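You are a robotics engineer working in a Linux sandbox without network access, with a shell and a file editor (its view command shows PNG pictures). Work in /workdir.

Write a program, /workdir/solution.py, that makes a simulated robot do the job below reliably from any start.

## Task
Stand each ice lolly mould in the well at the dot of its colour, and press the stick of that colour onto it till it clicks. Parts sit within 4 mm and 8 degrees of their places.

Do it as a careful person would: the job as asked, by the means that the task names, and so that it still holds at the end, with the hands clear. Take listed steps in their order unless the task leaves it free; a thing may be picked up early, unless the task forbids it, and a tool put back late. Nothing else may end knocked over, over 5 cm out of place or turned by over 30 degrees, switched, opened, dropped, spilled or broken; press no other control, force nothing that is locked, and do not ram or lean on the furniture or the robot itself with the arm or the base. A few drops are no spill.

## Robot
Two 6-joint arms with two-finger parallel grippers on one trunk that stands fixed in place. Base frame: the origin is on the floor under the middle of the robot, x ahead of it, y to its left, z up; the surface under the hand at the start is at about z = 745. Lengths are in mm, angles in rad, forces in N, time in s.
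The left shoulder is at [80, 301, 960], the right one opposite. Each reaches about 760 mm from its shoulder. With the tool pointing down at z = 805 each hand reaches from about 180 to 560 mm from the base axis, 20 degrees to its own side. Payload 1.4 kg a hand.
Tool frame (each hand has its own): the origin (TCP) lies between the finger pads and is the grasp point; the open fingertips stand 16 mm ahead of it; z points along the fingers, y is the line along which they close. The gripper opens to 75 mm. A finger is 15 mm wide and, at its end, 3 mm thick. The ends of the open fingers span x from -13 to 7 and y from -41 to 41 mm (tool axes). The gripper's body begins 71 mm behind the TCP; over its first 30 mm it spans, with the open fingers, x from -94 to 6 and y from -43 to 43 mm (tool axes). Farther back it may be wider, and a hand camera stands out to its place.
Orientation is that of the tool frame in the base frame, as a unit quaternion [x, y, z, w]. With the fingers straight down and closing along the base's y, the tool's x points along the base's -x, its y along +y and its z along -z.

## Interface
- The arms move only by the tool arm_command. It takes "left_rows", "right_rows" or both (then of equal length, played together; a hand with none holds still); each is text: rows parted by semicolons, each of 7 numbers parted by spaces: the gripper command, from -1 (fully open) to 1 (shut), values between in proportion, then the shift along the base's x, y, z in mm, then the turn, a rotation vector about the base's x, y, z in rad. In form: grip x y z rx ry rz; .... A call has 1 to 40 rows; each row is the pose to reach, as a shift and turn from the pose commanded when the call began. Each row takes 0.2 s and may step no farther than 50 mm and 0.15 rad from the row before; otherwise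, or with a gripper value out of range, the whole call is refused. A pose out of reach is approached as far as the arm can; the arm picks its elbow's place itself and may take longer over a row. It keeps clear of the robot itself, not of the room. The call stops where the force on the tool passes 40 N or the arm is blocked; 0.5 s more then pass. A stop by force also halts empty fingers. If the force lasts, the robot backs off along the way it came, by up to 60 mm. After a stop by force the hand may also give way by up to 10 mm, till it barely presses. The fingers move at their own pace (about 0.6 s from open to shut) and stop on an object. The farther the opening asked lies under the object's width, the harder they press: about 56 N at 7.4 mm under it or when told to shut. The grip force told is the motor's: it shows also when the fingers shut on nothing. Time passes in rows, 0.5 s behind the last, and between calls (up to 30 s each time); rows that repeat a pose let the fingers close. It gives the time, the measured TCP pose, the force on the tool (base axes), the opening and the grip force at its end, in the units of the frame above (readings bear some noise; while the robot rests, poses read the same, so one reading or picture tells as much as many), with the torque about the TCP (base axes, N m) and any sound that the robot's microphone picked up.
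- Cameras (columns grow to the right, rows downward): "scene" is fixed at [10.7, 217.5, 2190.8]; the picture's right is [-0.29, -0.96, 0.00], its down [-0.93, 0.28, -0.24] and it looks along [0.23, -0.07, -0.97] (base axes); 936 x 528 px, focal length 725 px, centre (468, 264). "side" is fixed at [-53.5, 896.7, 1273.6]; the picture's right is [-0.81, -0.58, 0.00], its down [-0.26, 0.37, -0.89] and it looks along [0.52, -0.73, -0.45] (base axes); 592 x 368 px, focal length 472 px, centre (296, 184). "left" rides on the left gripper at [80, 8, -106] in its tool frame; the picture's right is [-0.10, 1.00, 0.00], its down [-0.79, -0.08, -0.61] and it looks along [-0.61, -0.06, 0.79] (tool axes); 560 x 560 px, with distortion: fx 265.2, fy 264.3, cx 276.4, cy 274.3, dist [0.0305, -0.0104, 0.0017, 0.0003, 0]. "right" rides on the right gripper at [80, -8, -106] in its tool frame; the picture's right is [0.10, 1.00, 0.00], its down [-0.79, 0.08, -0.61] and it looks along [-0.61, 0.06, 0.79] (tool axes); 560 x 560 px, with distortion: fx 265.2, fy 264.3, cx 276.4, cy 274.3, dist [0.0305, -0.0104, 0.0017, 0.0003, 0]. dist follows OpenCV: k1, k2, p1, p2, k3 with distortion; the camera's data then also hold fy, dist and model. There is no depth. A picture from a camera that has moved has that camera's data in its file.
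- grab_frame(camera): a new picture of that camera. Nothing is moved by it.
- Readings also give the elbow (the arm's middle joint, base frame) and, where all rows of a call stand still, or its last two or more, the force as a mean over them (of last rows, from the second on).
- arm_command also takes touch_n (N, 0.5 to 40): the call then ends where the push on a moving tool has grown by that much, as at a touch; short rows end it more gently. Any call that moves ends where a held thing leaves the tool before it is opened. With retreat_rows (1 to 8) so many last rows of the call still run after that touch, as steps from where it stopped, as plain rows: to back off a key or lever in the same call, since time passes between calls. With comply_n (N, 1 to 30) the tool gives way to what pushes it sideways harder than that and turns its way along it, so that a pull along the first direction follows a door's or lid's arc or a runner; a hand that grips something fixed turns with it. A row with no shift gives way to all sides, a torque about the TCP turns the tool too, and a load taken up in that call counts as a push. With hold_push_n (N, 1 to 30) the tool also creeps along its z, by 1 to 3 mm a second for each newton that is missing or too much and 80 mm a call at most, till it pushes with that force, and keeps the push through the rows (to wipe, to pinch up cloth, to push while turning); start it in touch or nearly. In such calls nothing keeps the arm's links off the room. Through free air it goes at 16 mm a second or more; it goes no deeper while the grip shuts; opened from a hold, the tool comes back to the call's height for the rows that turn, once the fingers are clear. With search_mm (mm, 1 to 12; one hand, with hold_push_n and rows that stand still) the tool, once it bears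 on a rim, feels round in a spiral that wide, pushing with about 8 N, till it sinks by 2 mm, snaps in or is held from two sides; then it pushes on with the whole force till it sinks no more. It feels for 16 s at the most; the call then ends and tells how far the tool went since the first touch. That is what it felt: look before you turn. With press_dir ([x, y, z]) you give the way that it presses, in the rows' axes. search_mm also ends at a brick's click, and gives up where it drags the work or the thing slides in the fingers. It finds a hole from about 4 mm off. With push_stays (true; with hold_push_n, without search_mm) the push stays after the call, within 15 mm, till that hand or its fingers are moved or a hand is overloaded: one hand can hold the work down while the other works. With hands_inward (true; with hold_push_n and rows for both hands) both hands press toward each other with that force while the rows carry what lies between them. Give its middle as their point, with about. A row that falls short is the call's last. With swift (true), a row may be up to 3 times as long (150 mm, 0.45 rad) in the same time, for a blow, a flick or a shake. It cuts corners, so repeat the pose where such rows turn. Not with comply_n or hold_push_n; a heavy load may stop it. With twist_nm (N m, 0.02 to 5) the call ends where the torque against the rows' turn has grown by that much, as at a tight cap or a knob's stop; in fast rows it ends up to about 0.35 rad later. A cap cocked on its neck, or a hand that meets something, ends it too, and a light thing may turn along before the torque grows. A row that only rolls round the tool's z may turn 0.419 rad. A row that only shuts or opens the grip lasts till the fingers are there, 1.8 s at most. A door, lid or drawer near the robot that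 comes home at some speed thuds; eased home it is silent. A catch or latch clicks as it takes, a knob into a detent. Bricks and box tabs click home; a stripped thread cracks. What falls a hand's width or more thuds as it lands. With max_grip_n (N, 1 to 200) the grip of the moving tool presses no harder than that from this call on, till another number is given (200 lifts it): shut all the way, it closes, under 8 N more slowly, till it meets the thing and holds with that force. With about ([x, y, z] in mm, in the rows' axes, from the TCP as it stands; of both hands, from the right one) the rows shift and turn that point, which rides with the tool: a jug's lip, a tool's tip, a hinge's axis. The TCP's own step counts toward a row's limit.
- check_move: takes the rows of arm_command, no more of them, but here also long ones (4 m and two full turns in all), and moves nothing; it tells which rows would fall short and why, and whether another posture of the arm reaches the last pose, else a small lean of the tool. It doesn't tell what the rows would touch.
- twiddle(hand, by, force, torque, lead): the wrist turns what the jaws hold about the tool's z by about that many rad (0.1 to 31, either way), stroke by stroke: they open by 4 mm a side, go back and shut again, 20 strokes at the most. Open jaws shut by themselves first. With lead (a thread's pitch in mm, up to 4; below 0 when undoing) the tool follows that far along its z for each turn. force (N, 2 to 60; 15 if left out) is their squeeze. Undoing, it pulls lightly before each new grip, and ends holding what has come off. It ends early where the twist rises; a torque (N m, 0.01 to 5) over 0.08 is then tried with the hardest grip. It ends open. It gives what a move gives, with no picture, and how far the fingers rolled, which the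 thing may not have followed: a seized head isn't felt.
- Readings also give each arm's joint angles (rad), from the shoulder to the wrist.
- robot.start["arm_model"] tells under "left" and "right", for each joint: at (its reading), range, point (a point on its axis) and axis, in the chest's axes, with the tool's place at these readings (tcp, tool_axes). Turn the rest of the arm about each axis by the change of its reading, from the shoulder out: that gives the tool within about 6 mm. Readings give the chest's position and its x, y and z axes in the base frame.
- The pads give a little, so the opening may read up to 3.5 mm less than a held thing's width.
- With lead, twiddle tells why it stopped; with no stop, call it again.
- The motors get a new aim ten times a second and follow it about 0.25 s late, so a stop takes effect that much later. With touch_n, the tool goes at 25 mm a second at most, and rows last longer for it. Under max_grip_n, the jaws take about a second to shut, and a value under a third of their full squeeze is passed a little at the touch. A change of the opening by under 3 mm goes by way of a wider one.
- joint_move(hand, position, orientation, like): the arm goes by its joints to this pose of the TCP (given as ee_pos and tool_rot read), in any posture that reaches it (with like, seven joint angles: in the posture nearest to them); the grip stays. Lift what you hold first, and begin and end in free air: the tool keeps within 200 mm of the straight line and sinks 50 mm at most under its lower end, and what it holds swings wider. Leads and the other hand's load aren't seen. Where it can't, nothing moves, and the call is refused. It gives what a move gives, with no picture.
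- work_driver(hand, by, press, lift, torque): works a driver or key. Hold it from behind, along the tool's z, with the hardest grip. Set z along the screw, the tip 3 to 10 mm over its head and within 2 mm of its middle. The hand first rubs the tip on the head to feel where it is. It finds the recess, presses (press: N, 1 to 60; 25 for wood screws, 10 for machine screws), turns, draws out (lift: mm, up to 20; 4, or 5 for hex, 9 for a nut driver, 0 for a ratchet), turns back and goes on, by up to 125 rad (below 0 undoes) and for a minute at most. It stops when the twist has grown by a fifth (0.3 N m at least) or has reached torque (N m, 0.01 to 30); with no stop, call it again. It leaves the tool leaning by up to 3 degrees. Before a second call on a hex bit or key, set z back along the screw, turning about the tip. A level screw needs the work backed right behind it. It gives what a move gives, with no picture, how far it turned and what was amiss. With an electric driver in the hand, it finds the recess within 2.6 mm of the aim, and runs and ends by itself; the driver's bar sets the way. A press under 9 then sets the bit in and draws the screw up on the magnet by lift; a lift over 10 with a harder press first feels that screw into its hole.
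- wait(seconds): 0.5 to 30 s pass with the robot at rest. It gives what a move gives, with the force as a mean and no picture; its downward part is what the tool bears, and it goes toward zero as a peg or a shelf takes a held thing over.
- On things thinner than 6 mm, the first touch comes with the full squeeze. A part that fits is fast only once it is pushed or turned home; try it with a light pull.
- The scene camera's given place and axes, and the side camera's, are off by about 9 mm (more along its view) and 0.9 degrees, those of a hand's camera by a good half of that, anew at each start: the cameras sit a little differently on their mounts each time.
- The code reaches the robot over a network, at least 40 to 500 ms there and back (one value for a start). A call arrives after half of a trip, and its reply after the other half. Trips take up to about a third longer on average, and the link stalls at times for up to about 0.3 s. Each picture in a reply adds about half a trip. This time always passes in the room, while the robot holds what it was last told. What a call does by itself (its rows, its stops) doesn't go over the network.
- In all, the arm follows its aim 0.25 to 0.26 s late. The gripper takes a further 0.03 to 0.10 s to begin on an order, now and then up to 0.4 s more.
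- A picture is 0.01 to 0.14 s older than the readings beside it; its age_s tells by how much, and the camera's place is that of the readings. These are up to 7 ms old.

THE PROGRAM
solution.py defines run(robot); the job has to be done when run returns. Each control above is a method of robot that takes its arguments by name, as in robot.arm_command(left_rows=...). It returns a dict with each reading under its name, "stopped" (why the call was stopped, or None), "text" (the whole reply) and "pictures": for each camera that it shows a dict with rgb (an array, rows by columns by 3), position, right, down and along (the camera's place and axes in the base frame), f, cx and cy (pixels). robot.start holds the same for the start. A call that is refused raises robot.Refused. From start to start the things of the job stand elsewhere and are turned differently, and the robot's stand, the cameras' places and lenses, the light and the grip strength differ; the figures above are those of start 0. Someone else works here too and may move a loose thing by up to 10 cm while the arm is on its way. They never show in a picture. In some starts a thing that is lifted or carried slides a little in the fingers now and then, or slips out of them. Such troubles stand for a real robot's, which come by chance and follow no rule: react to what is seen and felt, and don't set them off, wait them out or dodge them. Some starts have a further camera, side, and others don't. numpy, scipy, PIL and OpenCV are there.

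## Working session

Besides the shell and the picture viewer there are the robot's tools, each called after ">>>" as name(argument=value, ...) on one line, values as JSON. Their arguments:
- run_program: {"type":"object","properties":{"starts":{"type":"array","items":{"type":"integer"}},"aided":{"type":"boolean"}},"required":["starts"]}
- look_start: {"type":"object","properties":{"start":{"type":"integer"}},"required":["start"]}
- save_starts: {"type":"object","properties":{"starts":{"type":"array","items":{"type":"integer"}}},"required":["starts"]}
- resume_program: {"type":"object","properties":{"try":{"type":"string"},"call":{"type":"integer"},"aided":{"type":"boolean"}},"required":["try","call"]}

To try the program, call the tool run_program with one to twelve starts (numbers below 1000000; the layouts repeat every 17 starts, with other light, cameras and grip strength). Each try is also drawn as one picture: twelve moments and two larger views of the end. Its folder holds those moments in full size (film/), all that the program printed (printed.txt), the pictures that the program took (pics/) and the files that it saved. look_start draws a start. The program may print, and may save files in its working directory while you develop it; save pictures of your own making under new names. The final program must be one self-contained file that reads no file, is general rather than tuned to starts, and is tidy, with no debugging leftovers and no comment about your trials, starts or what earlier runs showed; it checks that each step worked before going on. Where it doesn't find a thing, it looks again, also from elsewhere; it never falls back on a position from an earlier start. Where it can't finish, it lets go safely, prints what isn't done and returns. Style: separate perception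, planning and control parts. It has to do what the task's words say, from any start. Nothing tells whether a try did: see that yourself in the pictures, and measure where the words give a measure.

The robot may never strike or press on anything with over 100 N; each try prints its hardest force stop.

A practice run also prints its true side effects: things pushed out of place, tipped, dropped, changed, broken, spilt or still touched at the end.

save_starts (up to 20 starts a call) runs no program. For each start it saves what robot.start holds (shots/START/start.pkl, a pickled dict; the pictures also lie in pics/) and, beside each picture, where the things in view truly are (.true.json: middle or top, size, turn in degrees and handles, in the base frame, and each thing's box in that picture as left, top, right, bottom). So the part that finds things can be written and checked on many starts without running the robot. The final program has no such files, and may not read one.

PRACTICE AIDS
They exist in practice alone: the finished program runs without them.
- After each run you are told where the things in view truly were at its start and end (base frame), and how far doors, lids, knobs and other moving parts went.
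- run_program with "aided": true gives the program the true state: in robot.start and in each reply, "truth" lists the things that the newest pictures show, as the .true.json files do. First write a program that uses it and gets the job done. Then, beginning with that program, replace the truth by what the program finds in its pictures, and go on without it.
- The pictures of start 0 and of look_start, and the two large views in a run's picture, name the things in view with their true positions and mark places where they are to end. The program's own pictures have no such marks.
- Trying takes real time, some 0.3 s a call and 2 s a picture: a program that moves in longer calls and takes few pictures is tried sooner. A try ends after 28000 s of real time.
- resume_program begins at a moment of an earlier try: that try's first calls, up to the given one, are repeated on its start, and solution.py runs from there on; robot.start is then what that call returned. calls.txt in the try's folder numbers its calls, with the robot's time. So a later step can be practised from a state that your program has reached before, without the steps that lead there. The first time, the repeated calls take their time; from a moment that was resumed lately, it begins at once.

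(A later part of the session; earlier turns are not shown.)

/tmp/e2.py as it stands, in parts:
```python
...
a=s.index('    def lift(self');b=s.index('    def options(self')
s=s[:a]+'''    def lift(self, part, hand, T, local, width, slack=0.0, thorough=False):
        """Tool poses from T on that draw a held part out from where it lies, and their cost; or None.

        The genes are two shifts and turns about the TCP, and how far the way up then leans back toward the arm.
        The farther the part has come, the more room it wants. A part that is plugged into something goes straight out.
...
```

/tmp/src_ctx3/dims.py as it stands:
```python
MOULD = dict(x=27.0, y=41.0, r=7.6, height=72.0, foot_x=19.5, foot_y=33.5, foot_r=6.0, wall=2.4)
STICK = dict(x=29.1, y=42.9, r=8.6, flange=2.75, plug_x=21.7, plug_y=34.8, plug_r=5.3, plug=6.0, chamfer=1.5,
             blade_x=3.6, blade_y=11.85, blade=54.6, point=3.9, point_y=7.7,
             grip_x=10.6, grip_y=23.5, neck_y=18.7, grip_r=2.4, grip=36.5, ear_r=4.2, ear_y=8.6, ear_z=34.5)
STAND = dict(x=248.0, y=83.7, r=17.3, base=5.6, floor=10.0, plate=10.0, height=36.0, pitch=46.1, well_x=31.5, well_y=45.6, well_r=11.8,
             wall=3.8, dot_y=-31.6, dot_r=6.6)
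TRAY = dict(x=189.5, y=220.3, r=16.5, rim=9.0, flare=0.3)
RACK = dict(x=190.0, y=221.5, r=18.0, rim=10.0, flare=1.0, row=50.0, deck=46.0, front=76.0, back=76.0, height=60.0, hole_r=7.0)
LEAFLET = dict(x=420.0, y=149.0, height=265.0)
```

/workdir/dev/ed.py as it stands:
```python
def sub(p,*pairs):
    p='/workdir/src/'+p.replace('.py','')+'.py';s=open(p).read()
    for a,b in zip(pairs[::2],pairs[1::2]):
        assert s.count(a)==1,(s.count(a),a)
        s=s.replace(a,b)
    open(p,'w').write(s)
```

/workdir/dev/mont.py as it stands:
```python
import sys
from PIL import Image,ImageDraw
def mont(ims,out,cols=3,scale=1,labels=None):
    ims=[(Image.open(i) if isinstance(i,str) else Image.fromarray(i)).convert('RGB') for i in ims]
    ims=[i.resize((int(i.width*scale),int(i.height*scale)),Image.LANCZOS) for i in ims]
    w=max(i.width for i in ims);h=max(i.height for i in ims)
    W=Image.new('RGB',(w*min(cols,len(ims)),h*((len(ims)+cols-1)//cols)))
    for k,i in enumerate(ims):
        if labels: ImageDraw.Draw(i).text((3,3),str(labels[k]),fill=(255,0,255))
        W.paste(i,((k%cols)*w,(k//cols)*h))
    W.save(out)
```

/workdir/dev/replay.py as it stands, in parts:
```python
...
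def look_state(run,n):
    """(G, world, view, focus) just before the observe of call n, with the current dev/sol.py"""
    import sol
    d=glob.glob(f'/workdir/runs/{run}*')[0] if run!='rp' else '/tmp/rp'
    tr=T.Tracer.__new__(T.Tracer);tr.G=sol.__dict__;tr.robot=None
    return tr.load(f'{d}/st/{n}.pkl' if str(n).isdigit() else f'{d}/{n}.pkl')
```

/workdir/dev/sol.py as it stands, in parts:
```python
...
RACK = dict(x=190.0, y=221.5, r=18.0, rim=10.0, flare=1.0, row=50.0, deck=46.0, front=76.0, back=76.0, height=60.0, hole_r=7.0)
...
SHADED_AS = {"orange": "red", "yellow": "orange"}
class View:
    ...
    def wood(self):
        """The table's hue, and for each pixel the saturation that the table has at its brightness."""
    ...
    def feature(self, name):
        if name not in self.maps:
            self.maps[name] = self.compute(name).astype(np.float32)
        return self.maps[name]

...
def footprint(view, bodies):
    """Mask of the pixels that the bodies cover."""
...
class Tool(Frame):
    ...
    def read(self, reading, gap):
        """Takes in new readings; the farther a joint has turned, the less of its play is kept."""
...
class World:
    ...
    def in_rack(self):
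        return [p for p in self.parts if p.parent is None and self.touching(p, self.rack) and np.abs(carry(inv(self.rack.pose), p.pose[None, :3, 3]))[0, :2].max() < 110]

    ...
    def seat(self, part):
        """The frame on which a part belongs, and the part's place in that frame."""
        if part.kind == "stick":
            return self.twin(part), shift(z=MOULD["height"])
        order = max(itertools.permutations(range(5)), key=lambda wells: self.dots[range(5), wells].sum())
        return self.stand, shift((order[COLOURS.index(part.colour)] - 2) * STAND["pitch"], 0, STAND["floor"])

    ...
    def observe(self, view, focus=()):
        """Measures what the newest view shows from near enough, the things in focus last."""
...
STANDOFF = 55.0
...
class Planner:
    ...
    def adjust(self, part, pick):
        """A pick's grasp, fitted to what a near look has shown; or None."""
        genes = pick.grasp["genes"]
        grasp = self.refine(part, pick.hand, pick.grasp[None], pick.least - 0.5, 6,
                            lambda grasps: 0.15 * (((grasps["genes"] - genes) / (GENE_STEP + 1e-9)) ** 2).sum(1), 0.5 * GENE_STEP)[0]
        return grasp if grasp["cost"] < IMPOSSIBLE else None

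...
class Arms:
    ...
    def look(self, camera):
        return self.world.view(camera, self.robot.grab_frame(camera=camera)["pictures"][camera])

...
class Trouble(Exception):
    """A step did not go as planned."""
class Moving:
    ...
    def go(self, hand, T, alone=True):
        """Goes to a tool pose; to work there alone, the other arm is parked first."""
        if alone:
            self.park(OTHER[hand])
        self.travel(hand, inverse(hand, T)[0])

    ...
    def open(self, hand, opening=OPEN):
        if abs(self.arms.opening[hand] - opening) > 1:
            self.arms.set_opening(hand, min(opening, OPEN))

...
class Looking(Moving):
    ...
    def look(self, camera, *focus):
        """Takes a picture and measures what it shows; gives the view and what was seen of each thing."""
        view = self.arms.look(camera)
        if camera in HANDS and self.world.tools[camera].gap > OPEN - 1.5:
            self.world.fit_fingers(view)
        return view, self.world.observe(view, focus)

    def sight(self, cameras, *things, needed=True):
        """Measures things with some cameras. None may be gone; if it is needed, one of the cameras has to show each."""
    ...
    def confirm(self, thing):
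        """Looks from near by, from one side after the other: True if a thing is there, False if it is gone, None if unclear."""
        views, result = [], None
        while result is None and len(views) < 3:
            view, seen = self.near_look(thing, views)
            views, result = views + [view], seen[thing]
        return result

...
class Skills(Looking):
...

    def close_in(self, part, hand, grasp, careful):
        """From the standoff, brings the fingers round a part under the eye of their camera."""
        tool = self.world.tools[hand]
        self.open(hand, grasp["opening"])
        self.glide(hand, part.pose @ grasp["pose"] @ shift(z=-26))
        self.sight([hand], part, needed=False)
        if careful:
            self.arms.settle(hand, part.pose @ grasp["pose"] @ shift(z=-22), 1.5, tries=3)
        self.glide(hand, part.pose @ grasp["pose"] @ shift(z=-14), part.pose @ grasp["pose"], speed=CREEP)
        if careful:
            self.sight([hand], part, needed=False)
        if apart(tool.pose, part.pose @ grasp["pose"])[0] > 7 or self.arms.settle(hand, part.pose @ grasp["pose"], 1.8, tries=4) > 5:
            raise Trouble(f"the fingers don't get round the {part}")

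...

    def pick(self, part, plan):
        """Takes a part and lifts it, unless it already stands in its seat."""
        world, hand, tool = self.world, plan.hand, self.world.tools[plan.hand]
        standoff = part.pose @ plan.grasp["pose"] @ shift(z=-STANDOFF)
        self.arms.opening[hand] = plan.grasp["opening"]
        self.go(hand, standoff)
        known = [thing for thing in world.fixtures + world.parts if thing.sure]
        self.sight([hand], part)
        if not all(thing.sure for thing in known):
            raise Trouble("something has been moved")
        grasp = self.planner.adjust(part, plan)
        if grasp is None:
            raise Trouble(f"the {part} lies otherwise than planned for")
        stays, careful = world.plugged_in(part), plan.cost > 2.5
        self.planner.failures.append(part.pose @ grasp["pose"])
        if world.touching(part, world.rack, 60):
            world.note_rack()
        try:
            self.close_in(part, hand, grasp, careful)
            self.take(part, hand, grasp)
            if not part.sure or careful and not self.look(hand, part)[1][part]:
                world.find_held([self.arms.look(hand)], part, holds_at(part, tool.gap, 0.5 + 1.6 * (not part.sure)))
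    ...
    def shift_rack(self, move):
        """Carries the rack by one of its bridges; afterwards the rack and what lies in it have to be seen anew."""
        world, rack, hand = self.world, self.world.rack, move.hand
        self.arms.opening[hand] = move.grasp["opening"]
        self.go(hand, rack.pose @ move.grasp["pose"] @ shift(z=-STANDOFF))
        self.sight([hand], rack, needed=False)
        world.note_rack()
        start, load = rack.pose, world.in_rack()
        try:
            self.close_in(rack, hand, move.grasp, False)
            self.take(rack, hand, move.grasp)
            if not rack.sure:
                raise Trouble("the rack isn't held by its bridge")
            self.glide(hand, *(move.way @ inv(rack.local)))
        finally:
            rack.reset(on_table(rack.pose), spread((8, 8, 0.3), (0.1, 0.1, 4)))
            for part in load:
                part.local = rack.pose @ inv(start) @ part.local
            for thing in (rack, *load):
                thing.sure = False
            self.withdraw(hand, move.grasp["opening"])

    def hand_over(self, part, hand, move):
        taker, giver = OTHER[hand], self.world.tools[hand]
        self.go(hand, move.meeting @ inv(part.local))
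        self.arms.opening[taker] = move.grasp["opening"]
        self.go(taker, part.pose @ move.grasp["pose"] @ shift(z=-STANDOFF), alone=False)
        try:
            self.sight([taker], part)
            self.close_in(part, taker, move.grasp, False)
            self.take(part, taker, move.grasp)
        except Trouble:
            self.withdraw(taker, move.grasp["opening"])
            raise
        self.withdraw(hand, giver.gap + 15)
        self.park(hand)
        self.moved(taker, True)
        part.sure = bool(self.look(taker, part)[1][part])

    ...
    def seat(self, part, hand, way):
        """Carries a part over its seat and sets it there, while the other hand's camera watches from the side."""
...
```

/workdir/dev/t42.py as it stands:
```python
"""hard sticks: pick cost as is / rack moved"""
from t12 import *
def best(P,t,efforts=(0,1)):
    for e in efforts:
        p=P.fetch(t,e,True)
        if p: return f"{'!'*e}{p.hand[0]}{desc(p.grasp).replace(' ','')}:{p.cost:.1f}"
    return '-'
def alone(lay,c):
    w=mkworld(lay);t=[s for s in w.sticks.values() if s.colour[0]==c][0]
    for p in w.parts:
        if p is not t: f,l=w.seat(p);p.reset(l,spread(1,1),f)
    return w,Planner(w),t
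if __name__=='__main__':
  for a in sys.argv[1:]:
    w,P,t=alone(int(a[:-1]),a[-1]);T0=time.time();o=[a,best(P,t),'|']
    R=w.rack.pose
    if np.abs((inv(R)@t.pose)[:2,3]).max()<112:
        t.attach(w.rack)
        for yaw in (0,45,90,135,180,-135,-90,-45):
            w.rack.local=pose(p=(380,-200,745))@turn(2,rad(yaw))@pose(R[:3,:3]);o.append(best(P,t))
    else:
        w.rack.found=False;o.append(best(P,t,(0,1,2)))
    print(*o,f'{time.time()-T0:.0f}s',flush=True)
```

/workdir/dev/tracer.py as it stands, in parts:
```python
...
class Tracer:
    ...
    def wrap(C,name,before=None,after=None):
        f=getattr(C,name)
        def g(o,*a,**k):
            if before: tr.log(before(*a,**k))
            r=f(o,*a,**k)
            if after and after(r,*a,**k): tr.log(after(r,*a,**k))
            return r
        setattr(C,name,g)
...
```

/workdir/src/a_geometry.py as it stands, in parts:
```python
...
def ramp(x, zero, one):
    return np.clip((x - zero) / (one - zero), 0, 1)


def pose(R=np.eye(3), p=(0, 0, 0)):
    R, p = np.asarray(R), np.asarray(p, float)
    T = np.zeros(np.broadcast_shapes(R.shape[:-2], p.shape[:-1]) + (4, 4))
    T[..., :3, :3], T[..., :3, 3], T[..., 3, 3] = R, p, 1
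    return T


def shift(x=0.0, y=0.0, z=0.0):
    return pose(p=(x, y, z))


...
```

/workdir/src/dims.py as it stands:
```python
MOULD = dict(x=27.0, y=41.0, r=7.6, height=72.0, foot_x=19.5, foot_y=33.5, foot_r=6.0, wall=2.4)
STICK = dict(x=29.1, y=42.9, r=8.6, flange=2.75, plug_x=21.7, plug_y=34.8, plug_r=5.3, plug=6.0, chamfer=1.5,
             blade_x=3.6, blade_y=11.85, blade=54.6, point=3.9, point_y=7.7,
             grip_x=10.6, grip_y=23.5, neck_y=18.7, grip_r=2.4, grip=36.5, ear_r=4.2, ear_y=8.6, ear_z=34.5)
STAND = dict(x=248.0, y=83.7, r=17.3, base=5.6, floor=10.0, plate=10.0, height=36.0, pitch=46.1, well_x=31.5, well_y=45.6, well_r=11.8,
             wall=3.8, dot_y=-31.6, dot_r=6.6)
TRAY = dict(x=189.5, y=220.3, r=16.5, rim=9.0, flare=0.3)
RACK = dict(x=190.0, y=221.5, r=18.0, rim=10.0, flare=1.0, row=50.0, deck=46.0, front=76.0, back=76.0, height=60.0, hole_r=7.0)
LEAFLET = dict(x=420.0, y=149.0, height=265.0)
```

```bash
cd /workdir; cat dev/tracer.py; cat dev/w_job.py dev/w_only.py; cat tr.sh; cat build.py; cat dev/t46.py; cat dev/ed.py
```

```text
"""dev tracing: checkpoints, overlays, truth"""
import sys,pickle,time,os,glob,io
import numpy as np,cv2
from logged import Logged
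np.set_printoptions(precision=1,suppress=True,linewidth=200)
class Tracer:
    def __init__(s,G,robot,n0=0):
        s.G=G;s.robot=Logged(robot);s.robot.n=n0;s.f=open('trace.txt','w');s.t0=time.time();s.k=0;s.truth={};s.sk=None
    def log(s,*a):
        r=s.sk.arms.reply if s.sk else {}
        print(f"[{s.robot.n} t{r.get('time_s',0):.0f} r{time.time()-s.t0:.0f}]",*a,file=s.f,flush=True)
    def shared(s):
        G=s.G;d={('shape',k):v for k,v in G['SHAPES'].items()};d['robot']=s.robot
        for k,v in G.items():
            for kk,x in ([(None,v)] if not isinstance(v,dict) or k.startswith('__') else v.items()):
                for k3,y in ([(None,x)] if not isinstance(x,dict) else x.items()):
                    if isinstance(y,G['Shape']): d[('shp',k,kk,k3)]=y
        d.update({('cls',k):v for k,v in G.items() if isinstance(v,type) and getattr(v,'__module__','')==G['__name__']})
        return d
    def save(s,obj,tag=''):
        s.pickle(obj,f'ck{s.robot.n}.pkl')
        s.log('checkpoint',tag)
    def load(s,path):
        d=s.shared()
        class U(pickle.Unpickler):
            def persistent_load(p,k): return d[k]
        return U(open(path,'rb')).load()
    def overlay(s,view,w,seen,focus):
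        G=s.G;im=(255*(view.rgb/255.)**.8).astype(np.uint8);z=1.5;im=cv2.resize(im,None,fx=z,fy=z,interpolation=cv2.INTER_CUBIC)
        for t in w.fixtures+w.parts:
            if not t.found: continue
            col={True:(255,255,255),False:(255,0,255),None:(0,255,255)}[seen.get(t)]
            for p in G['Edges'](view,t.shape,t.pose,t.colour,w.bodies(t)).pixels:
                if np.abs(p).max()<5000: cv2.circle(im,tuple(((p+.5)*z*8-4).astype(int)),6,col,-1,cv2.LINE_AA,3)
        cv2.putText(im,f'{s.robot.n} {view.camera} '+' '.join(f'{t}:{seen.get(t)}' for t in focus),(5,20),0,.6,(0,255,0),2)
        os.makedirs('ov',exist_ok=True);cv2.imwrite(f'ov/{s.robot.n:04d}.jpg',im[...,::-1],[1,88])
    def dump(s,w,view,focus):
        os.makedirs('st',exist_ok=True);v=object.__new__(type(view));v.__dict__={k:x for k,x in view.__dict__.items() if k not in('smooth','hsv','wood','masked')};v.maps={}
        s.pickle((w,v,focus),f'st/{s.robot.n}.pkl')
    def pickle(s,obj,path):
        ids={id(v):k for k,v in s.shared().items()}
        class P(pickle.Pickler):
            def persistent_id(p,o): return ids.get(id(o))
        with open(path,'wb') as f: P(f).dump(obj)
    def install(s):
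        G=s.G;W=G['World'];A=G['Arms'];S=G['Skills']
        ob=W.observe
        def observe(w,view,focus=()):
            s.dump(w,view,focus)
            before={t:(t.pose,t.local) for t in focus};cam=w.cameras[view.camera].pose
            seen=ob(w,view,focus);cam2=w.cameras[view.camera].pose;out=[]
            for t in focus:
                mm,a=G['apart'](G['inv'](cam)@before[t][0],G['inv'](cam2)@t.pose);out.append(f'{t}:{seen.get(t)} {mm:.1f}mm {np.degrees(a):.1f}d')
            if len(focus)==2 and focus[1].parent in w.tools.values():
                T={t['name'].replace(' lolly',''):t for t in s.robot.truth.values()};a,b=T.get(str(focus[0]).replace('stand','white stand')),T.get(str(focus[1]))
                c=lambda t:G['carry'](t.pose,np.array([[0,0,{'stick':-9.,'mould':36,'stand':18}[t.kind]]]))[0]
                if a and b: out.append('relerr %s'%(c(focus[1])-c(focus[0])-np.subtract(b['centre'],a['centre'])))
            s.log('  look',view.camera,'; '.join(out),'| lost:',[str(t) for t,v in seen.items() if v is False]);s.overlay(view,w,seen,focus);return seen
        W.observe=observe
        ti=A.take_in
        def take_in(a,r):
            ti(a,r)
            if r.get('stopped') or r.get('heard'): s.log('  !!',r.get('stopped'),r.get('heard'))
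        A.take_in=take_in
        se=A.settle
        def settle(a,h,T,tol,*x,**k):
            e0=G['apart'](a.world.tools[h].pose,T)[0];n=s.robot.n;e=se(a,h,T,tol,*x,**k);s.log(f'  settle {e0:.1f}->{e:.1f} in {s.robot.n-n}');return e
        A.settle=settle
    def true(s,cam='scene'):
        r=s.robot.grab_frame(camera=cam)
        for t in r.get('truth') or []: s.truth[t['name']]=t
        return s.truth

def drive(G,robot,prepare=None):
    """runs the job with tracing; /workdir/dev/resume (path of a checkpoint, one per line, popped) resumes"""
    import traceback,json
    ck=None
    if robot.start.get('time_s',1)>0:
        L=open('/workdir/dev/resume').read().split();open('/workdir/dev/resume','w').write(' '.join(L[1:]))
        run,n=L[0].split(':');ck=(glob.glob(f'/workdir/runs/{run}*')[0]+f'/ck{n}.pkl',int(n))
    tr=Tracer(G,robot,ck[1] if ck else 0);tr.install();J=G['Job'];S=G['Skills'];P=G['Planner']
    job=tr.load(ck[0]) if ck else J(tr.robot);tr.sk=job.skills;w=job.world
    if ck: tr.log('resumed',ck)
    elif prepare: prepare(job,tr)
    def true(part):
        for t in tr.robot.truth.values():
            if part.colour and part.colour in t['name'] and part.kind in t['name']: return f"true {t['centre']} tilt {t['tilt']}"
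        return ''
    def d(g):
        q=g['genes'];return 'h%d ah%.0f mis%.0f/%.0f sp%.0f c%.1f'%(g['hold'],q[7],np.degrees(q[8]),np.degrees(q[9]),g['opening']-g['width'],g['cost'])
    def wrap(C,name,before=None,after=None):
        f=getattr(C,name)
        def g(o,*a,**k):
            if before: tr.log(before(*a,**k))
            r=f(o,*a,**k)
            if after and after(r,*a,**k): tr.log(after(r,*a,**k))
            return r
        setattr(C,name,g)
    def cen(p): return G['carry'](p.pose,np.array([[0,0,-9. if p.kind=='stick' else 36]]))[0].round(0)
    def tilt(T): return np.degrees(np.arccos(np.clip(T[2,2],-1,1)))
    wrap(S,'pick',lambda p,pl:f'PICK {p} {pl.hand} {d(pl.grasp)} total {pl.cost:.1f} least {pl.least} tooltilt {180-tilt(p.pose@pl.grasp["pose"]):.0f} at {cen(p)} tilt {tilt(p.pose):.0f} {true(p)}')
    wrap(P,'adjust',None,lambda g,p,pl:'  adjusted '+(d(g) if g is not None else 'None'))
    wrap(S,'take',None,lambda r,p,h,g:f'  took gap {w.tools[h].gap} of {g["width"]} F {job.skills.arms.force(h)}')
    wrap(S,'hand_over',lambda p,h,m:f'HANDOVER {p} from {h} {d(m.grasp)} cost {m.cost:.1f}')
    wrap(S,'lay',lambda p,h,m:f'LAY {p} at {m.place[:3,3]}')
    wrap(S,'seat',lambda p,h,way:f'SEAT {p} {h} tooltilt {np.degrees(np.arccos(-np.linalg.inv(p.local)[2,2])):.0f}')
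    wrap(P,'vantage',None,lambda r,*a:'  vantage '+(str(r[0])+str((G['forward'](*r)@G['MOUNTS'][r[0]])[:3,3]) if r else 'None'))
    wrap(S,'check',None,lambda r,p,h:f'  HOME {p} {np.array(w.off_seat(p))*(1,1,57)} {true(p)}')
    wrap(S,'search',lambda p:f'SEARCH {p}',lambda r,p:f'  found {p} {p.rating:.2f} at {cen(p)} tilt {tilt(p.pose):.0f} {true(p)}')
    wrap(S,'recheck',lambda p:f'RECHECK {p}',lambda r,p:f'  rechecked {p} {p.home}')
    wrap(S,'set_down',lambda p,h:f'SETDOWN {p}')
    wrap(G['World'],'find_fixture',None,lambda r,v,t:f'  FIXTURE {t} {t.sure} {t.centre}')
    wrap(P,'lift',None,lambda r,*a:f'  lift {r and round(r[1],1)}' if len(a)>6 else None)
    wrap(S,'examine',lambda p,h:f'EXAMINE {p}',lambda r,p,h:f'  examined {p.rating:.2f}')
    wrap(G['World'],'find_held',None,lambda r,v,p,h:f'  find_held {p.rating:.2f}')
    wrap(S,'survey',None,lambda r:'SURVEY '+' '.join(f'{p.colour[0]}{p.kind[0]}{getattr(p,"rating",0):.2f}' for p in w.parts)+str([str(f) for f in w.fixtures if not f.sure]))
    wrap(G['Arms'],'push',None,lambda r,h,T,f,**k:f'   push {-f[2]:.0f} F {job.skills.arms.force(h)} off {np.array(w.off_seat(w.held(h)[0]))*(1,1,57) if w.held(h) else 0}')
    gl=S.glide
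    def glide(o,h,*p,**k):
        gl(o,h,*p,**k)
        for q in w.held(h):
            if w.off_seat(q)[0]<8: tr.log(f'   glide F {job.skills.arms.force(h)} off {np.array(w.off_seat(q))*(1,1,57)}')
    S.glide=glide
    st=J.step
    def step(j):
        tr.pickle(j,f'ck{tr.robot.n}.pkl');r=j.skills.arms.reply
        tr.log('-- step')
        if os.path.exists('/workdir/dev/stop') or os.path.exists('stop') or r.get('time_s',0)>1500: return False
        try: return st(j)
        except G['Trouble'] as e: tr.log('TROUBLE',e);raise
        except robot.Refused as e: tr.log('REFUSED',e);raise
    J.step=step
    try: job.run()
    except Exception: tr.log(traceback.format_exc());raise
    import resource;tr.log('END cpu',round(time.process_time()),'rss',resource.getrusage(0).ru_maxrss//1024,[str(p) for p in w.parts if not p.home])

def layout(robot):
    T={t['name']:t for t in robot.start['truth']};best=[]
    for k in range(17):
        S=pickle.load(open(f'/workdir/dev/state{k}.pkl','rb'))
        best.append(sum(np.linalg.norm(S[n.replace(' lolly','')][:2,3]-t['centre'][:2]) for n,t in T.items() if 'lolly m' in n or 'lolly sti' in n))
    return int(np.argmin(best))
def only(job,tr):
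    cs=eval(open('/workdir/dev/only').read()).get(layout(tr.robot),'roygb')
    for p in job.world.parts:
        if p.colour[0] not in cs: job.tries[p]=job.PATIENCE
import sys
sys.path.insert(0,'/workdir/dev')
import tracer
def run(robot):
    tracer.drive(globals(),robot)
import sys
sys.path.insert(0,'/workdir/dev')
import tracer
def run(robot):
    tracer.drive(globals(),robot,tracer.only)
#!/bin/bash
# tr.sh RUN [from-call] : condensed trace
for d in /workdir/runs/$1*; do echo "== $d"; awk -v n=${2:-0} '{c=substr($1,2)+0; if(c>=n || $1 !~ /^\[/) print}' $d/trace.txt | grep -v -e '-- step' | grep -E "${3:-.}" | sed 's/| lost: \[\]//' | cut -c1-${4:-190}; done
import glob,sys
t='\n\n'.join(open(f).read() for f in sorted(glob.glob('/workdir/src/[a-z]_*.py'))).replace('#DIMS\n',open('/workdir/src/dims.py').read())
open('/workdir/dev/sol.py','w').write(t)
if len(sys.argv)>1:
    if sys.argv[1]!='final': t+='\n\n'+open('/workdir/dev/'+sys.argv[1]+'.py').read()
    open('/workdir/solution.py','w').write(t)
from t42 import *
for a in sys.argv[1:]:
    w,P,t=alone(int(a[:-1]),a[-1]);T0=time.time();o=[a,best(P,t)]
    w.note_rack();s=P.easing(t);o.append('%.0fs'%(time.time()-T0))
    if s:
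        M=s.way[-1]@inv(w.rack.pose);o.append(f'{s.hand} c{s.cost:.1f} to {s.way[-1][:2,3]} turn {np.degrees(np.arctan2(M[1,0],M[0,0])):.0f} tilt {np.degrees(np.arccos(-s.grasp["pose"][2,2])):.0f} load {len(w.in_rack())}')
        for x in [w.rack]+w.in_rack(): x.local=M@x.local
        o.append(best(P,t));r=P.restoring();o.append(r and f'back {r.hand} c{r.cost:.1f}')
    print(*o,flush=True)
def sub(p,*pairs):
    p='/workdir/src/'+p.replace('.py','')+'.py';s=open(p).read()
    for a,b in zip(pairs[::2],pairs[1::2]):
        assert s.count(a)==1,(s.count(a),a)
        s=s.replace(a,b)
    open(p,'w').write(s)
```

```bash
cd /workdir/dev; export OMP_NUM_THREADS=1 OPENBLAS_NUM_THREADS=1; python3 - <<'E'
from ed import sub
sub('g_planner','obstacles).min() - 2)','obstacles).min() - 6)','[shift(z=10) @ T for T in (start, corner, place)]','[shift(z=6) @ T for T in (start, corner, place)]')
E
cd ..; python3 build.py; cd dev; timeout 500 python3 t46.py 14b 8b; cd ..; grep -n -B3 -A3 "isn't seen" runs/021_start9/trace.txt | cut -c1-200 | head -60; cat ovz.py
```

```text
14b rh6m11:5.4 8s right c0.7 to [390. -80.] turn 0 tilt 20 load 0 lh5m7:1.4 back right c0.7
8b - 6s right c0.9 to [ 390. -120.] turn 0 tilt 20 load 1 rh5m2:1.9 back right c0.9
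278-[360 t801 r1180] -- step
279-[360 t801 r1184] PICK blue stick right h5 ah6 mis-5/-2 sp16 c6.0 total 7.0 least 1.5 tooltilt 32 at [597. -77. 764.] tilt 107 true [604.0, -89.0, 766.0] tilt 106
280-[364 t822 r1205]   look right blue stick:None 0.9mm 0.2d | lost: []
281:[364 t822 r1205] TROUBLE the blue stick isn't seen where it was expected
282-[364 t822 r1205] -- step
283-[364 t822 r1207] SEARCH blue stick
284-[366 t832 r1218]   look scene  | lost: []
--
291-[373 t851 r1240] -- step
292-[373 t851 r1244] PICK blue stick right h5 ah7 mis-4/-2 sp15 c6.0 total 6.8 least 1.5 tooltilt 33 at [595. -76. 765.] tilt 106 true [604.0, -89.0, 766.0] tilt 106
293-[375 t860 r1255]   look right blue stick:None 0.0mm 0.0d | lost: []
294:[375 t860 r1255] TROUBLE the blue stick isn't seen where it was expected
295-[375 t860 r1255] -- step
296-[375 t860 r1257] SEARCH blue stick
297-[377 t870 r1268]   look scene  | lost: []
"""ovz.py RUN n:thing .. : zoomed raw+overlay around a thing (e.g. 260:gs)"""
import sys
sys.path.insert(0,'/workdir/dev')
import numpy as np,cv2,sol
from replay import look_state
from mont import mont
ims=[]
for a in sys.argv[2:]:
    n,c=a.split(':');w,v,focus=look_state(sys.argv[1],n)
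    t=[t for t in w.parts+w.fixtures if (t.colour and t.colour[0]+t.kind[0]==c) or t.kind==c][0]
    info=[]
    ag=w.agrees
    def agrees(view,th,fit,cov):
        r=ag(view,th,fit,cov)
        if th is t:
            m=sol.to_vector(sol.inv(th.pose)@fit.pose);info.append('n%d s%.2f m%.0f f%.2f'%(fit.count,fit.support,m@np.linalg.solve(cov,m),w.overlap(view,th,fit.pose).filled if th.colour else 0))
        return r
    w.agrees=agrees;seen=w.observe(v,focus)
    px=v.project(sol.carry(t.pose,t.shape.corners))[0];mid=(px.min(0)+px.max(0))/2;half=max(np.ptp(px,axis=0).max()*.7,35);z=210/half
    M=np.array([[z,0,210-z*mid[0]],[0,z,210-z*mid[1]]]);im=cv2.warpAffine((255*(v.rgb/255.)**.8).astype(np.uint8),M,(420,420),flags=cv2.INTER_CUBIC)
    for p in sol.Edges(v,t.shape,t.pose,t.colour,w.bodies(t)).pixels: cv2.circle(im,tuple(((p*z+M[:,2])*8).astype(int)),8,(255,255,255),-1,cv2.LINE_AA,3)
    o=w.overlap(v,t,t.pose) if t.colour else None
    for k,s in enumerate([f'{n} {v.camera} {t} {seen.get(t)} exp%.2f'%w.exposed(v,t)]+info+(['hit%.0f miss%.0f'%(o.hit,o.miss)] if o else [])): cv2.putText(im,s,(3,15+16*k),0,.5,(255,0,255),2)
    ims.append(im)
mont(ims,'/workdir/v/a.png',4)
```

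```bash
cd /workdir; export OMP_NUM_THREADS=1 OPENBLAS_NUM_THREADS=1; cat dev/replay.py; rm -f v/a.png; python3 ovz.py 021_start9 364:bs 375:bs; cp v/a.png v/b.png; rm v/a.png;  python3 ovz.py 022_start12 26:om 33:om; cp v/a.png v/c.png; python3 ovz.py 022_start13 28:om 35:om; cp v/a.png v/d.png;  python3 ovz.py 022_start5 42:om 46:om; python3 - <<'E'
import cv2,numpy as np
ims=[cv2.imread(f'/workdir/v/{k}.png')[:, :840] for k in 'bcda']
print([i.shape for i in ims])
cv2.imwrite('/workdir/v/e.png',np.vstack([np.hstack(ims[:2]),np.hstack(ims[2:])]))
E
```

```text
"""replay.py RUN [own] : runs the run's own solution.py (or current one) on the log; exposes G (globals), tr"""
import sys,glob,os,traceback
sys.path.insert(0,'/workdir/dev')
from logged import *
import tracer as T
def replay(run,own=False,upto=None):
    d=glob.glob(f'/workdir/runs/{run}*')[0];os.makedirs('/tmp/rp',exist_ok=True);os.chdir('/tmp/rp')
    G={'__name__':'<run_path>'};p=d+'/solution.py' if own else '/workdir/solution.py';exec(compile(open(p).read(),p,'exec'),G)
    R=Replay(run);R.upto=upto;keep=[];ini=T.Tracer.__init__
    def init(s,*a,**k): ini(s,*a,**k);keep.append(s)
    T.Tracer.__init__=init
    try: G['run'](R)
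    except End as e: print('END',e)
    except Exception: traceback.print_exc(limit=-2)
    return G,keep[0]
def state_at(run,n,sol='/workdir/dev/sol.py'):
    """state from the last checkpoint before call n with current code; returns G,skills, and iterator of later records"""
    d=glob.glob(f'/workdir/runs/{run}*')[0];os.makedirs('/tmp/rp',exist_ok=True);os.chdir('/tmp/rp')
    G={'__name__':'<run_path>'};exec(compile(open(sol).read(),sol,'exec'),G)
    R=Replay(run);tr=T.Tracer(G,R);return G,tr,tr.load(f'{d}/ck{n}.pkl')
def look_state(run,n):
    """(G, world, view, focus) just before the observe of call n, with the current dev/sol.py"""
    import sol
    d=glob.glob(f'/workdir/runs/{run}*')[0] if run!='rp' else '/tmp/rp'
    tr=T.Tracer.__new__(T.Tracer);tr.G=sol.__dict__;tr.robot=None
    return tr.load(f'{d}/st/{n}.pkl' if str(n).isdigit() else f'{d}/{n}.pkl')
[(420, 840, 3), (420, 840, 3), (420, 840, 3), (420, 840, 3)]
```

View /workdir/v/e.png

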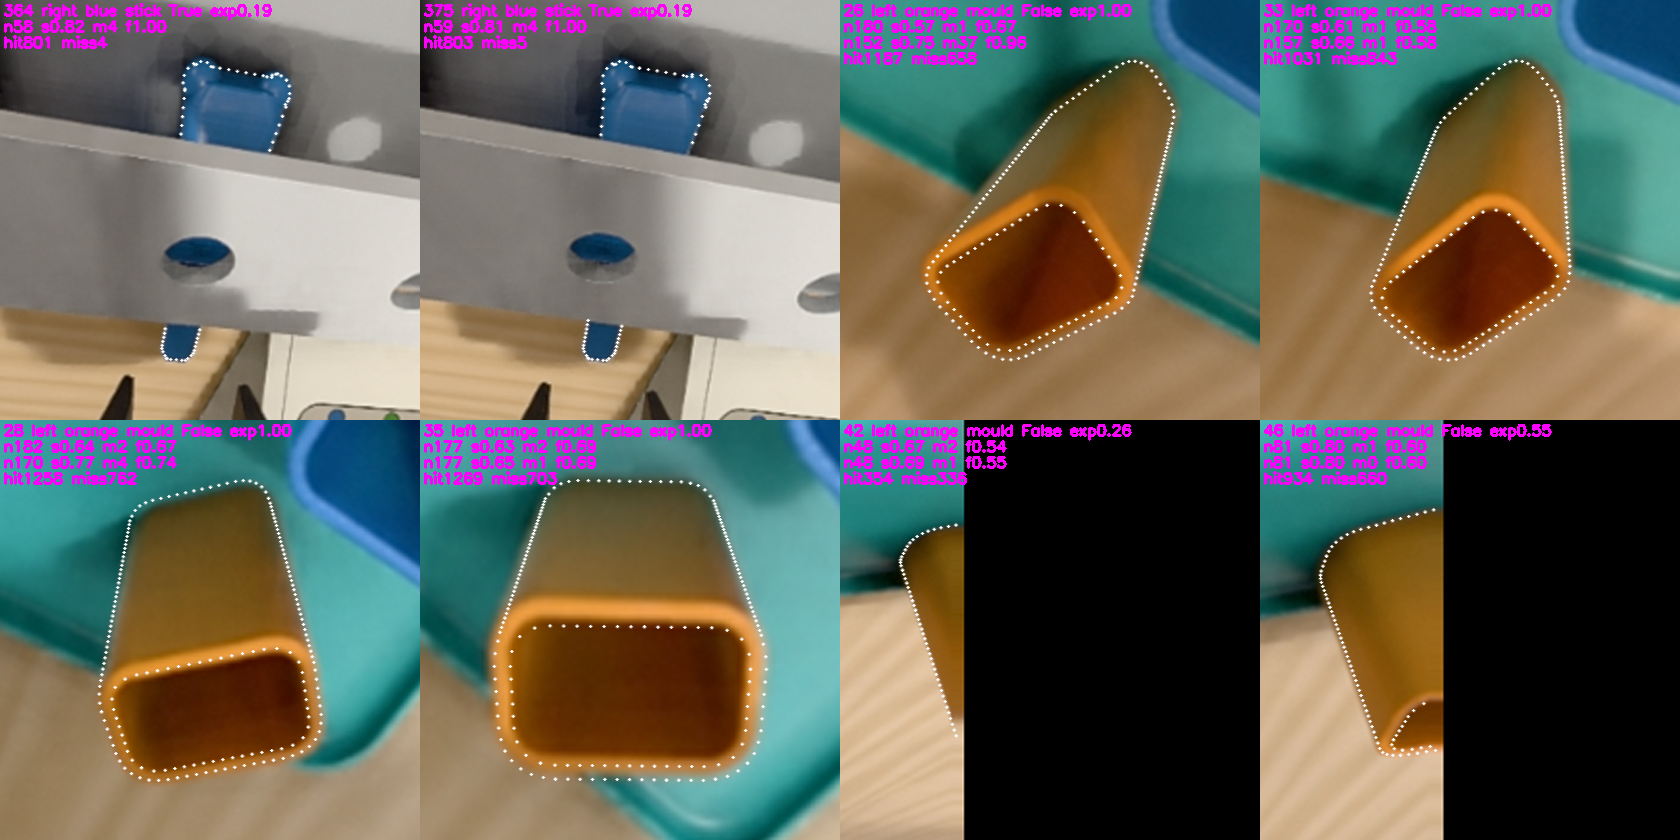

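```bash
cd /workdir/dev; export OMP_NUM_THREADS=1 OPENBLAS_NUM_THREADS=1; cat > t47.py <<'E'
import sys,numpy as np,cv2,sol
from replay import look_state
np.set_printoptions(precision=2,suppress=True,linewidth=200)
for run,n in (('022_start12',26),('022_start12',33),('022_start13',28),('022_start13',35),('022_start5',42),('022_start5',46),('022_start14',38)):
    w,v,f=look_state(run,n);t=w.moulds['orange'];seen=w.observe(v,f)
    m=cv2.erode(sol.footprint(v,[(t.shape,t.pose,0)]),np.ones((5,5),np.uint8))>0
    m&=v.feature('maybe orange')<0.4
    h,s,val=v.hsv
    if m.sum(): print(run,n,seen.get(t),m.sum(),'tint',v.wood[0],'h',np.percentile(h[m],(5,25,50,75,95)),'s',np.percentile(s[m],(5,50,95)),'v',np.percentile(val[m],(5,50,95)),'wood',np.percentile(v.wood[1][m],50))
    else: print(run,n,seen.get(t))
E
python3 t47.py
```

```text
022_start12 26 False 1329 tint 30.295486450195312 h [31.28 33.15 35.47 39.66 45.09] s [0.59 0.78 0.93] v [ 61.28  91.83 116.99] wood 0.6893113
022_start12 33 False 1533 tint 30.289955139160156 h [30.8  33.42 35.9  39.21 48.66] s [0.68 0.77 0.9 ] v [ 61.61  99.2  138.98] wood 0.71041644
022_start13 28 False 1275 tint 33.618499755859375 h [16.05 35.85 37.08 40.3  60.99] s [0.46 0.81 1.  ] v [ 49.14  79.34 102.89] wood 0.5808
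022_start13 35 False 860 tint 33.67156982421875 h [16.38 35.96 38.14 43.7  51.4 ] s [0.5  0.63 1.  ] v [ 55.23  86.96 114.32] wood 0.5682
022_start5 42 False 1073 tint 31.66236114501953 h [34.28 35.15 36.28 36.99 37.97] s [0.73 0.96 0.99] v [ 49.72  91.46 102.99] wood 0.6255642
022_start5 46 False 2009 tint 31.743289947509766 h [34.43 35.02 35.67 36.13 36.73] s [0.88 0.94 0.98] v [ 66.09 105.58 125.85] wood 0.5647443
022_start14 38 False 600 tint 31.64516830444336 h [  8.39  12.14  35.04  38.36 211.16] s [0.25 0.86 0.95] v [100.47 136.67 187.24] wood 0.59199375
```

```bash
cd /workdir/dev; export OMP_NUM_THREADS=1 OPENBLAS_NUM_THREADS=1; python3 - <<'E'
from ed import sub
sub('c_vision','''            return np.maximum.reduce([self.feature(colour), shaded, glare, ramp(value, 50, 25)])''','''            mirroring_tray = (colour in SHADED_AS) * ramp(hue - self.wood[0], 0, 3) * ramp(hue, 130, 100) * ramp(saturation, 0.3, 0.45) * ramp(value, 180, 140)
            return np.maximum.reduce([self.feature(colour), shaded, glare, mirroring_tray, ramp(value, 50, 25)])''')
E
cd ..; python3 build.py; cd dev; python3 t47.py; cat /workdir/runs/023_start35/printed.txt; ls /workdir/runs/023_start35 | head; ls /workdir/dev
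```

```text
022_start12 26 True 72 tint 30.295486450195312 h [30.49 30.83 31.07 31.27 31.44] s [0.78 0.8  0.84] v [113.59 117.84 125.76] wood 0.62773925
022_start12 33 True 125 tint 30.289955139160156 h [30.21 30.46 30.68 30.94 31.38] s [0.72 0.76 0.82] v [132.85 141.32 151.18] wood 0.59364367
022_start13 28 True 166 tint 33.618499755859375 h [ 15.1   15.65  16.24  34.29 115.42] s [0.28 1.   1.  ] v [ 52.55  60.04 107.1 ] wood 0.615
022_start13 35 True 126 tint 33.67156982421875 h [15.5  16.15 23.62 34.55 70.77] s [0.33 0.89 1.  ] v [ 51.18  64.92 115.78] wood 0.6069
022_start5 42 True 50 tint 31.66236114501953 h [28.7  29.89 30.5  31.56 32.52] s [0.34 0.4  0.61] v [149.02 199.46 219.03] wood 0.3829232
022_start5 46 True
022_start14 38 False 350 tint 31.64516830444336 h [  7.01   8.7   27.21 207.28 215.27] s [0.14 0.72 0.88] v [103.16 150.95 189.88] wood 0.55059224
Trouble: the orange stick isn't seen where it was expected
Trouble: the orange stick isn't seen where it was expected
Trouble: the orange stick isn't seen where it was expected
All five moulds stand in their wells, with their sticks clicked on.
calls.txt
film
film.png
pics
printed.txt
solution.py
__pycache__
ba.py
base0.py
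bot1.py
calrec.pkl
dbg.py
ed.py
fallback_023.py
jt.py
jumps.py
kin.py
logged.py
m1.txt
m2.txt
mkstates.py
mont.py
moves.py
only
parklag.py
rd.py
rel.py
rend.py
replay.py
sol.py
state0.pkl
state1.pkl
state10.pkl
state11.pkl
state12.pkl
state13.pkl
state14.pkl
state15.pkl
state16.pkl
state2.pkl
state3.pkl
state4.pkl
state5.pkl
state6.pkl
state7.pkl
state8.pkl
state9.pkl
sync.py
t1.py
t10.py
t11.py
t12.py
t13.py
t14.py
t15.py
t16.py
t2.py
t20.py
t21.py
t22.py
t23.py
t24.py
t3.py
t30.py
t31.py
t4.py
t40.py
t41.py
t42.py
t43.py
t44.py
t45.py
t46.py
t47.py
t5.py
t6.py
t7.py
t8.py
t9.py
tracer.py
variant
viz.py
w_e1.py
w_e2.py
w_e3.py
w_e4.py
w_fric.py
w_job.py
w_only.py
w_survey.py
```

```bash
cd /workdir/dev; export OMP_NUM_THREADS=1 OPENBLAS_NUM_THREADS=1; python3 - <<'E'
from ed import sub
sub('i_skills','''    def pick(self, part, plan):
        """Takes a part and lifts it, unless it already stands in its seat."""
        world, hand, tool = self.world, plan.hand, self.world.tools[plan.hand]
        standoff = part.pose @ plan.grasp["pose"] @ shift(z=-STANDOFF)
        self.arms.opening[hand] = plan.grasp["opening"]
        self.go(hand, standoff)
        known = [thing for thing in world.fixtures + world.parts if thing.sure]
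        self.sight([hand], part)
        if not all(thing.sure for thing in known):
            raise Trouble("something has been moved")
        grasp = self.planner.adjust(part, plan)
''','''    def pick(self, part, plan):
        """Takes a part and lifts it, unless it already stands in its seat."""
        world, hand, tool = self.world, plan.hand, self.world.tools[plan.hand]
        known = [thing for thing in world.fixtures + world.parts if thing.sure]
        self.stand_off(part, hand, plan.grasp)
        if self.look(hand, part)[1][part] is None:
            part.sure = bool(self.confirm(part))
            if part.sure:
                self.stand_off(part, hand, plan.grasp)
        for thing in known:
            if not thing.sure:
                raise Trouble(f"the {thing} isn't seen where it was")
        grasp = self.planner.adjust(part, plan)
''','''    def close_in(self, part, hand, grasp, careful):''','''    def stand_off(self, part, hand, grasp, alone=True):
        """Goes to where a grasp's straight approach begins, with the fingers as far open as it wants them."""
        self.arms.opening[hand] = grasp["opening"]
        self.go(hand, part.pose @ grasp["pose"] @ shift(z=-STANDOFF), alone)

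    def close_in(self, part, hand, grasp, careful):''','''        self.arms.opening[hand] = move.grasp["opening"]
        self.go(hand, rack.pose @ move.grasp["pose"] @ shift(z=-STANDOFF))
''','''        self.stand_off(rack, hand, move.grasp)
''','''        self.arms.opening[taker] = move.grasp["opening"]
        self.go(taker, part.pose @ move.grasp["pose"] @ shift(z=-STANDOFF), alone=False)
''','''        self.stand_off(part, taker, move.grasp, alone=False)
''')
s=open('tracer.py').read()
s=s.replace("""f'  lift {r and round(r[1],1)}' if len(a)>6 else None)""","""f'  lift {r and round(r[1],1)}' if a[-1]==10 else None)
    wrap(S,'shift_rack',lambda m:f'SHIFT RACK {m.hand} c{m.cost:.1f} from {w.rack.pose[:2,3]} to {m.way[-1][:2,3]} turn {np.degrees(G["apart"](m.way[-1],w.rack.pose)[1]):.0f} load {[str(p) for p in w.in_rack()]}',lambda r,m:f'  shifted {w.rack.pose[:3,3]}')
    wrap(P,'easing',lambda p:f'EASING {p}',lambda r,p:f'  easing {bool(r)}')
    wrap(S,'lies_flat',None,lambda r,f:f'  lies_flat {f} {r}')""").replace(">1500: return False",">2200: return False")
open('tracer.py','w').write(s)
E
cd ..; python3 build.py w_job
```

```text
(no output)
```

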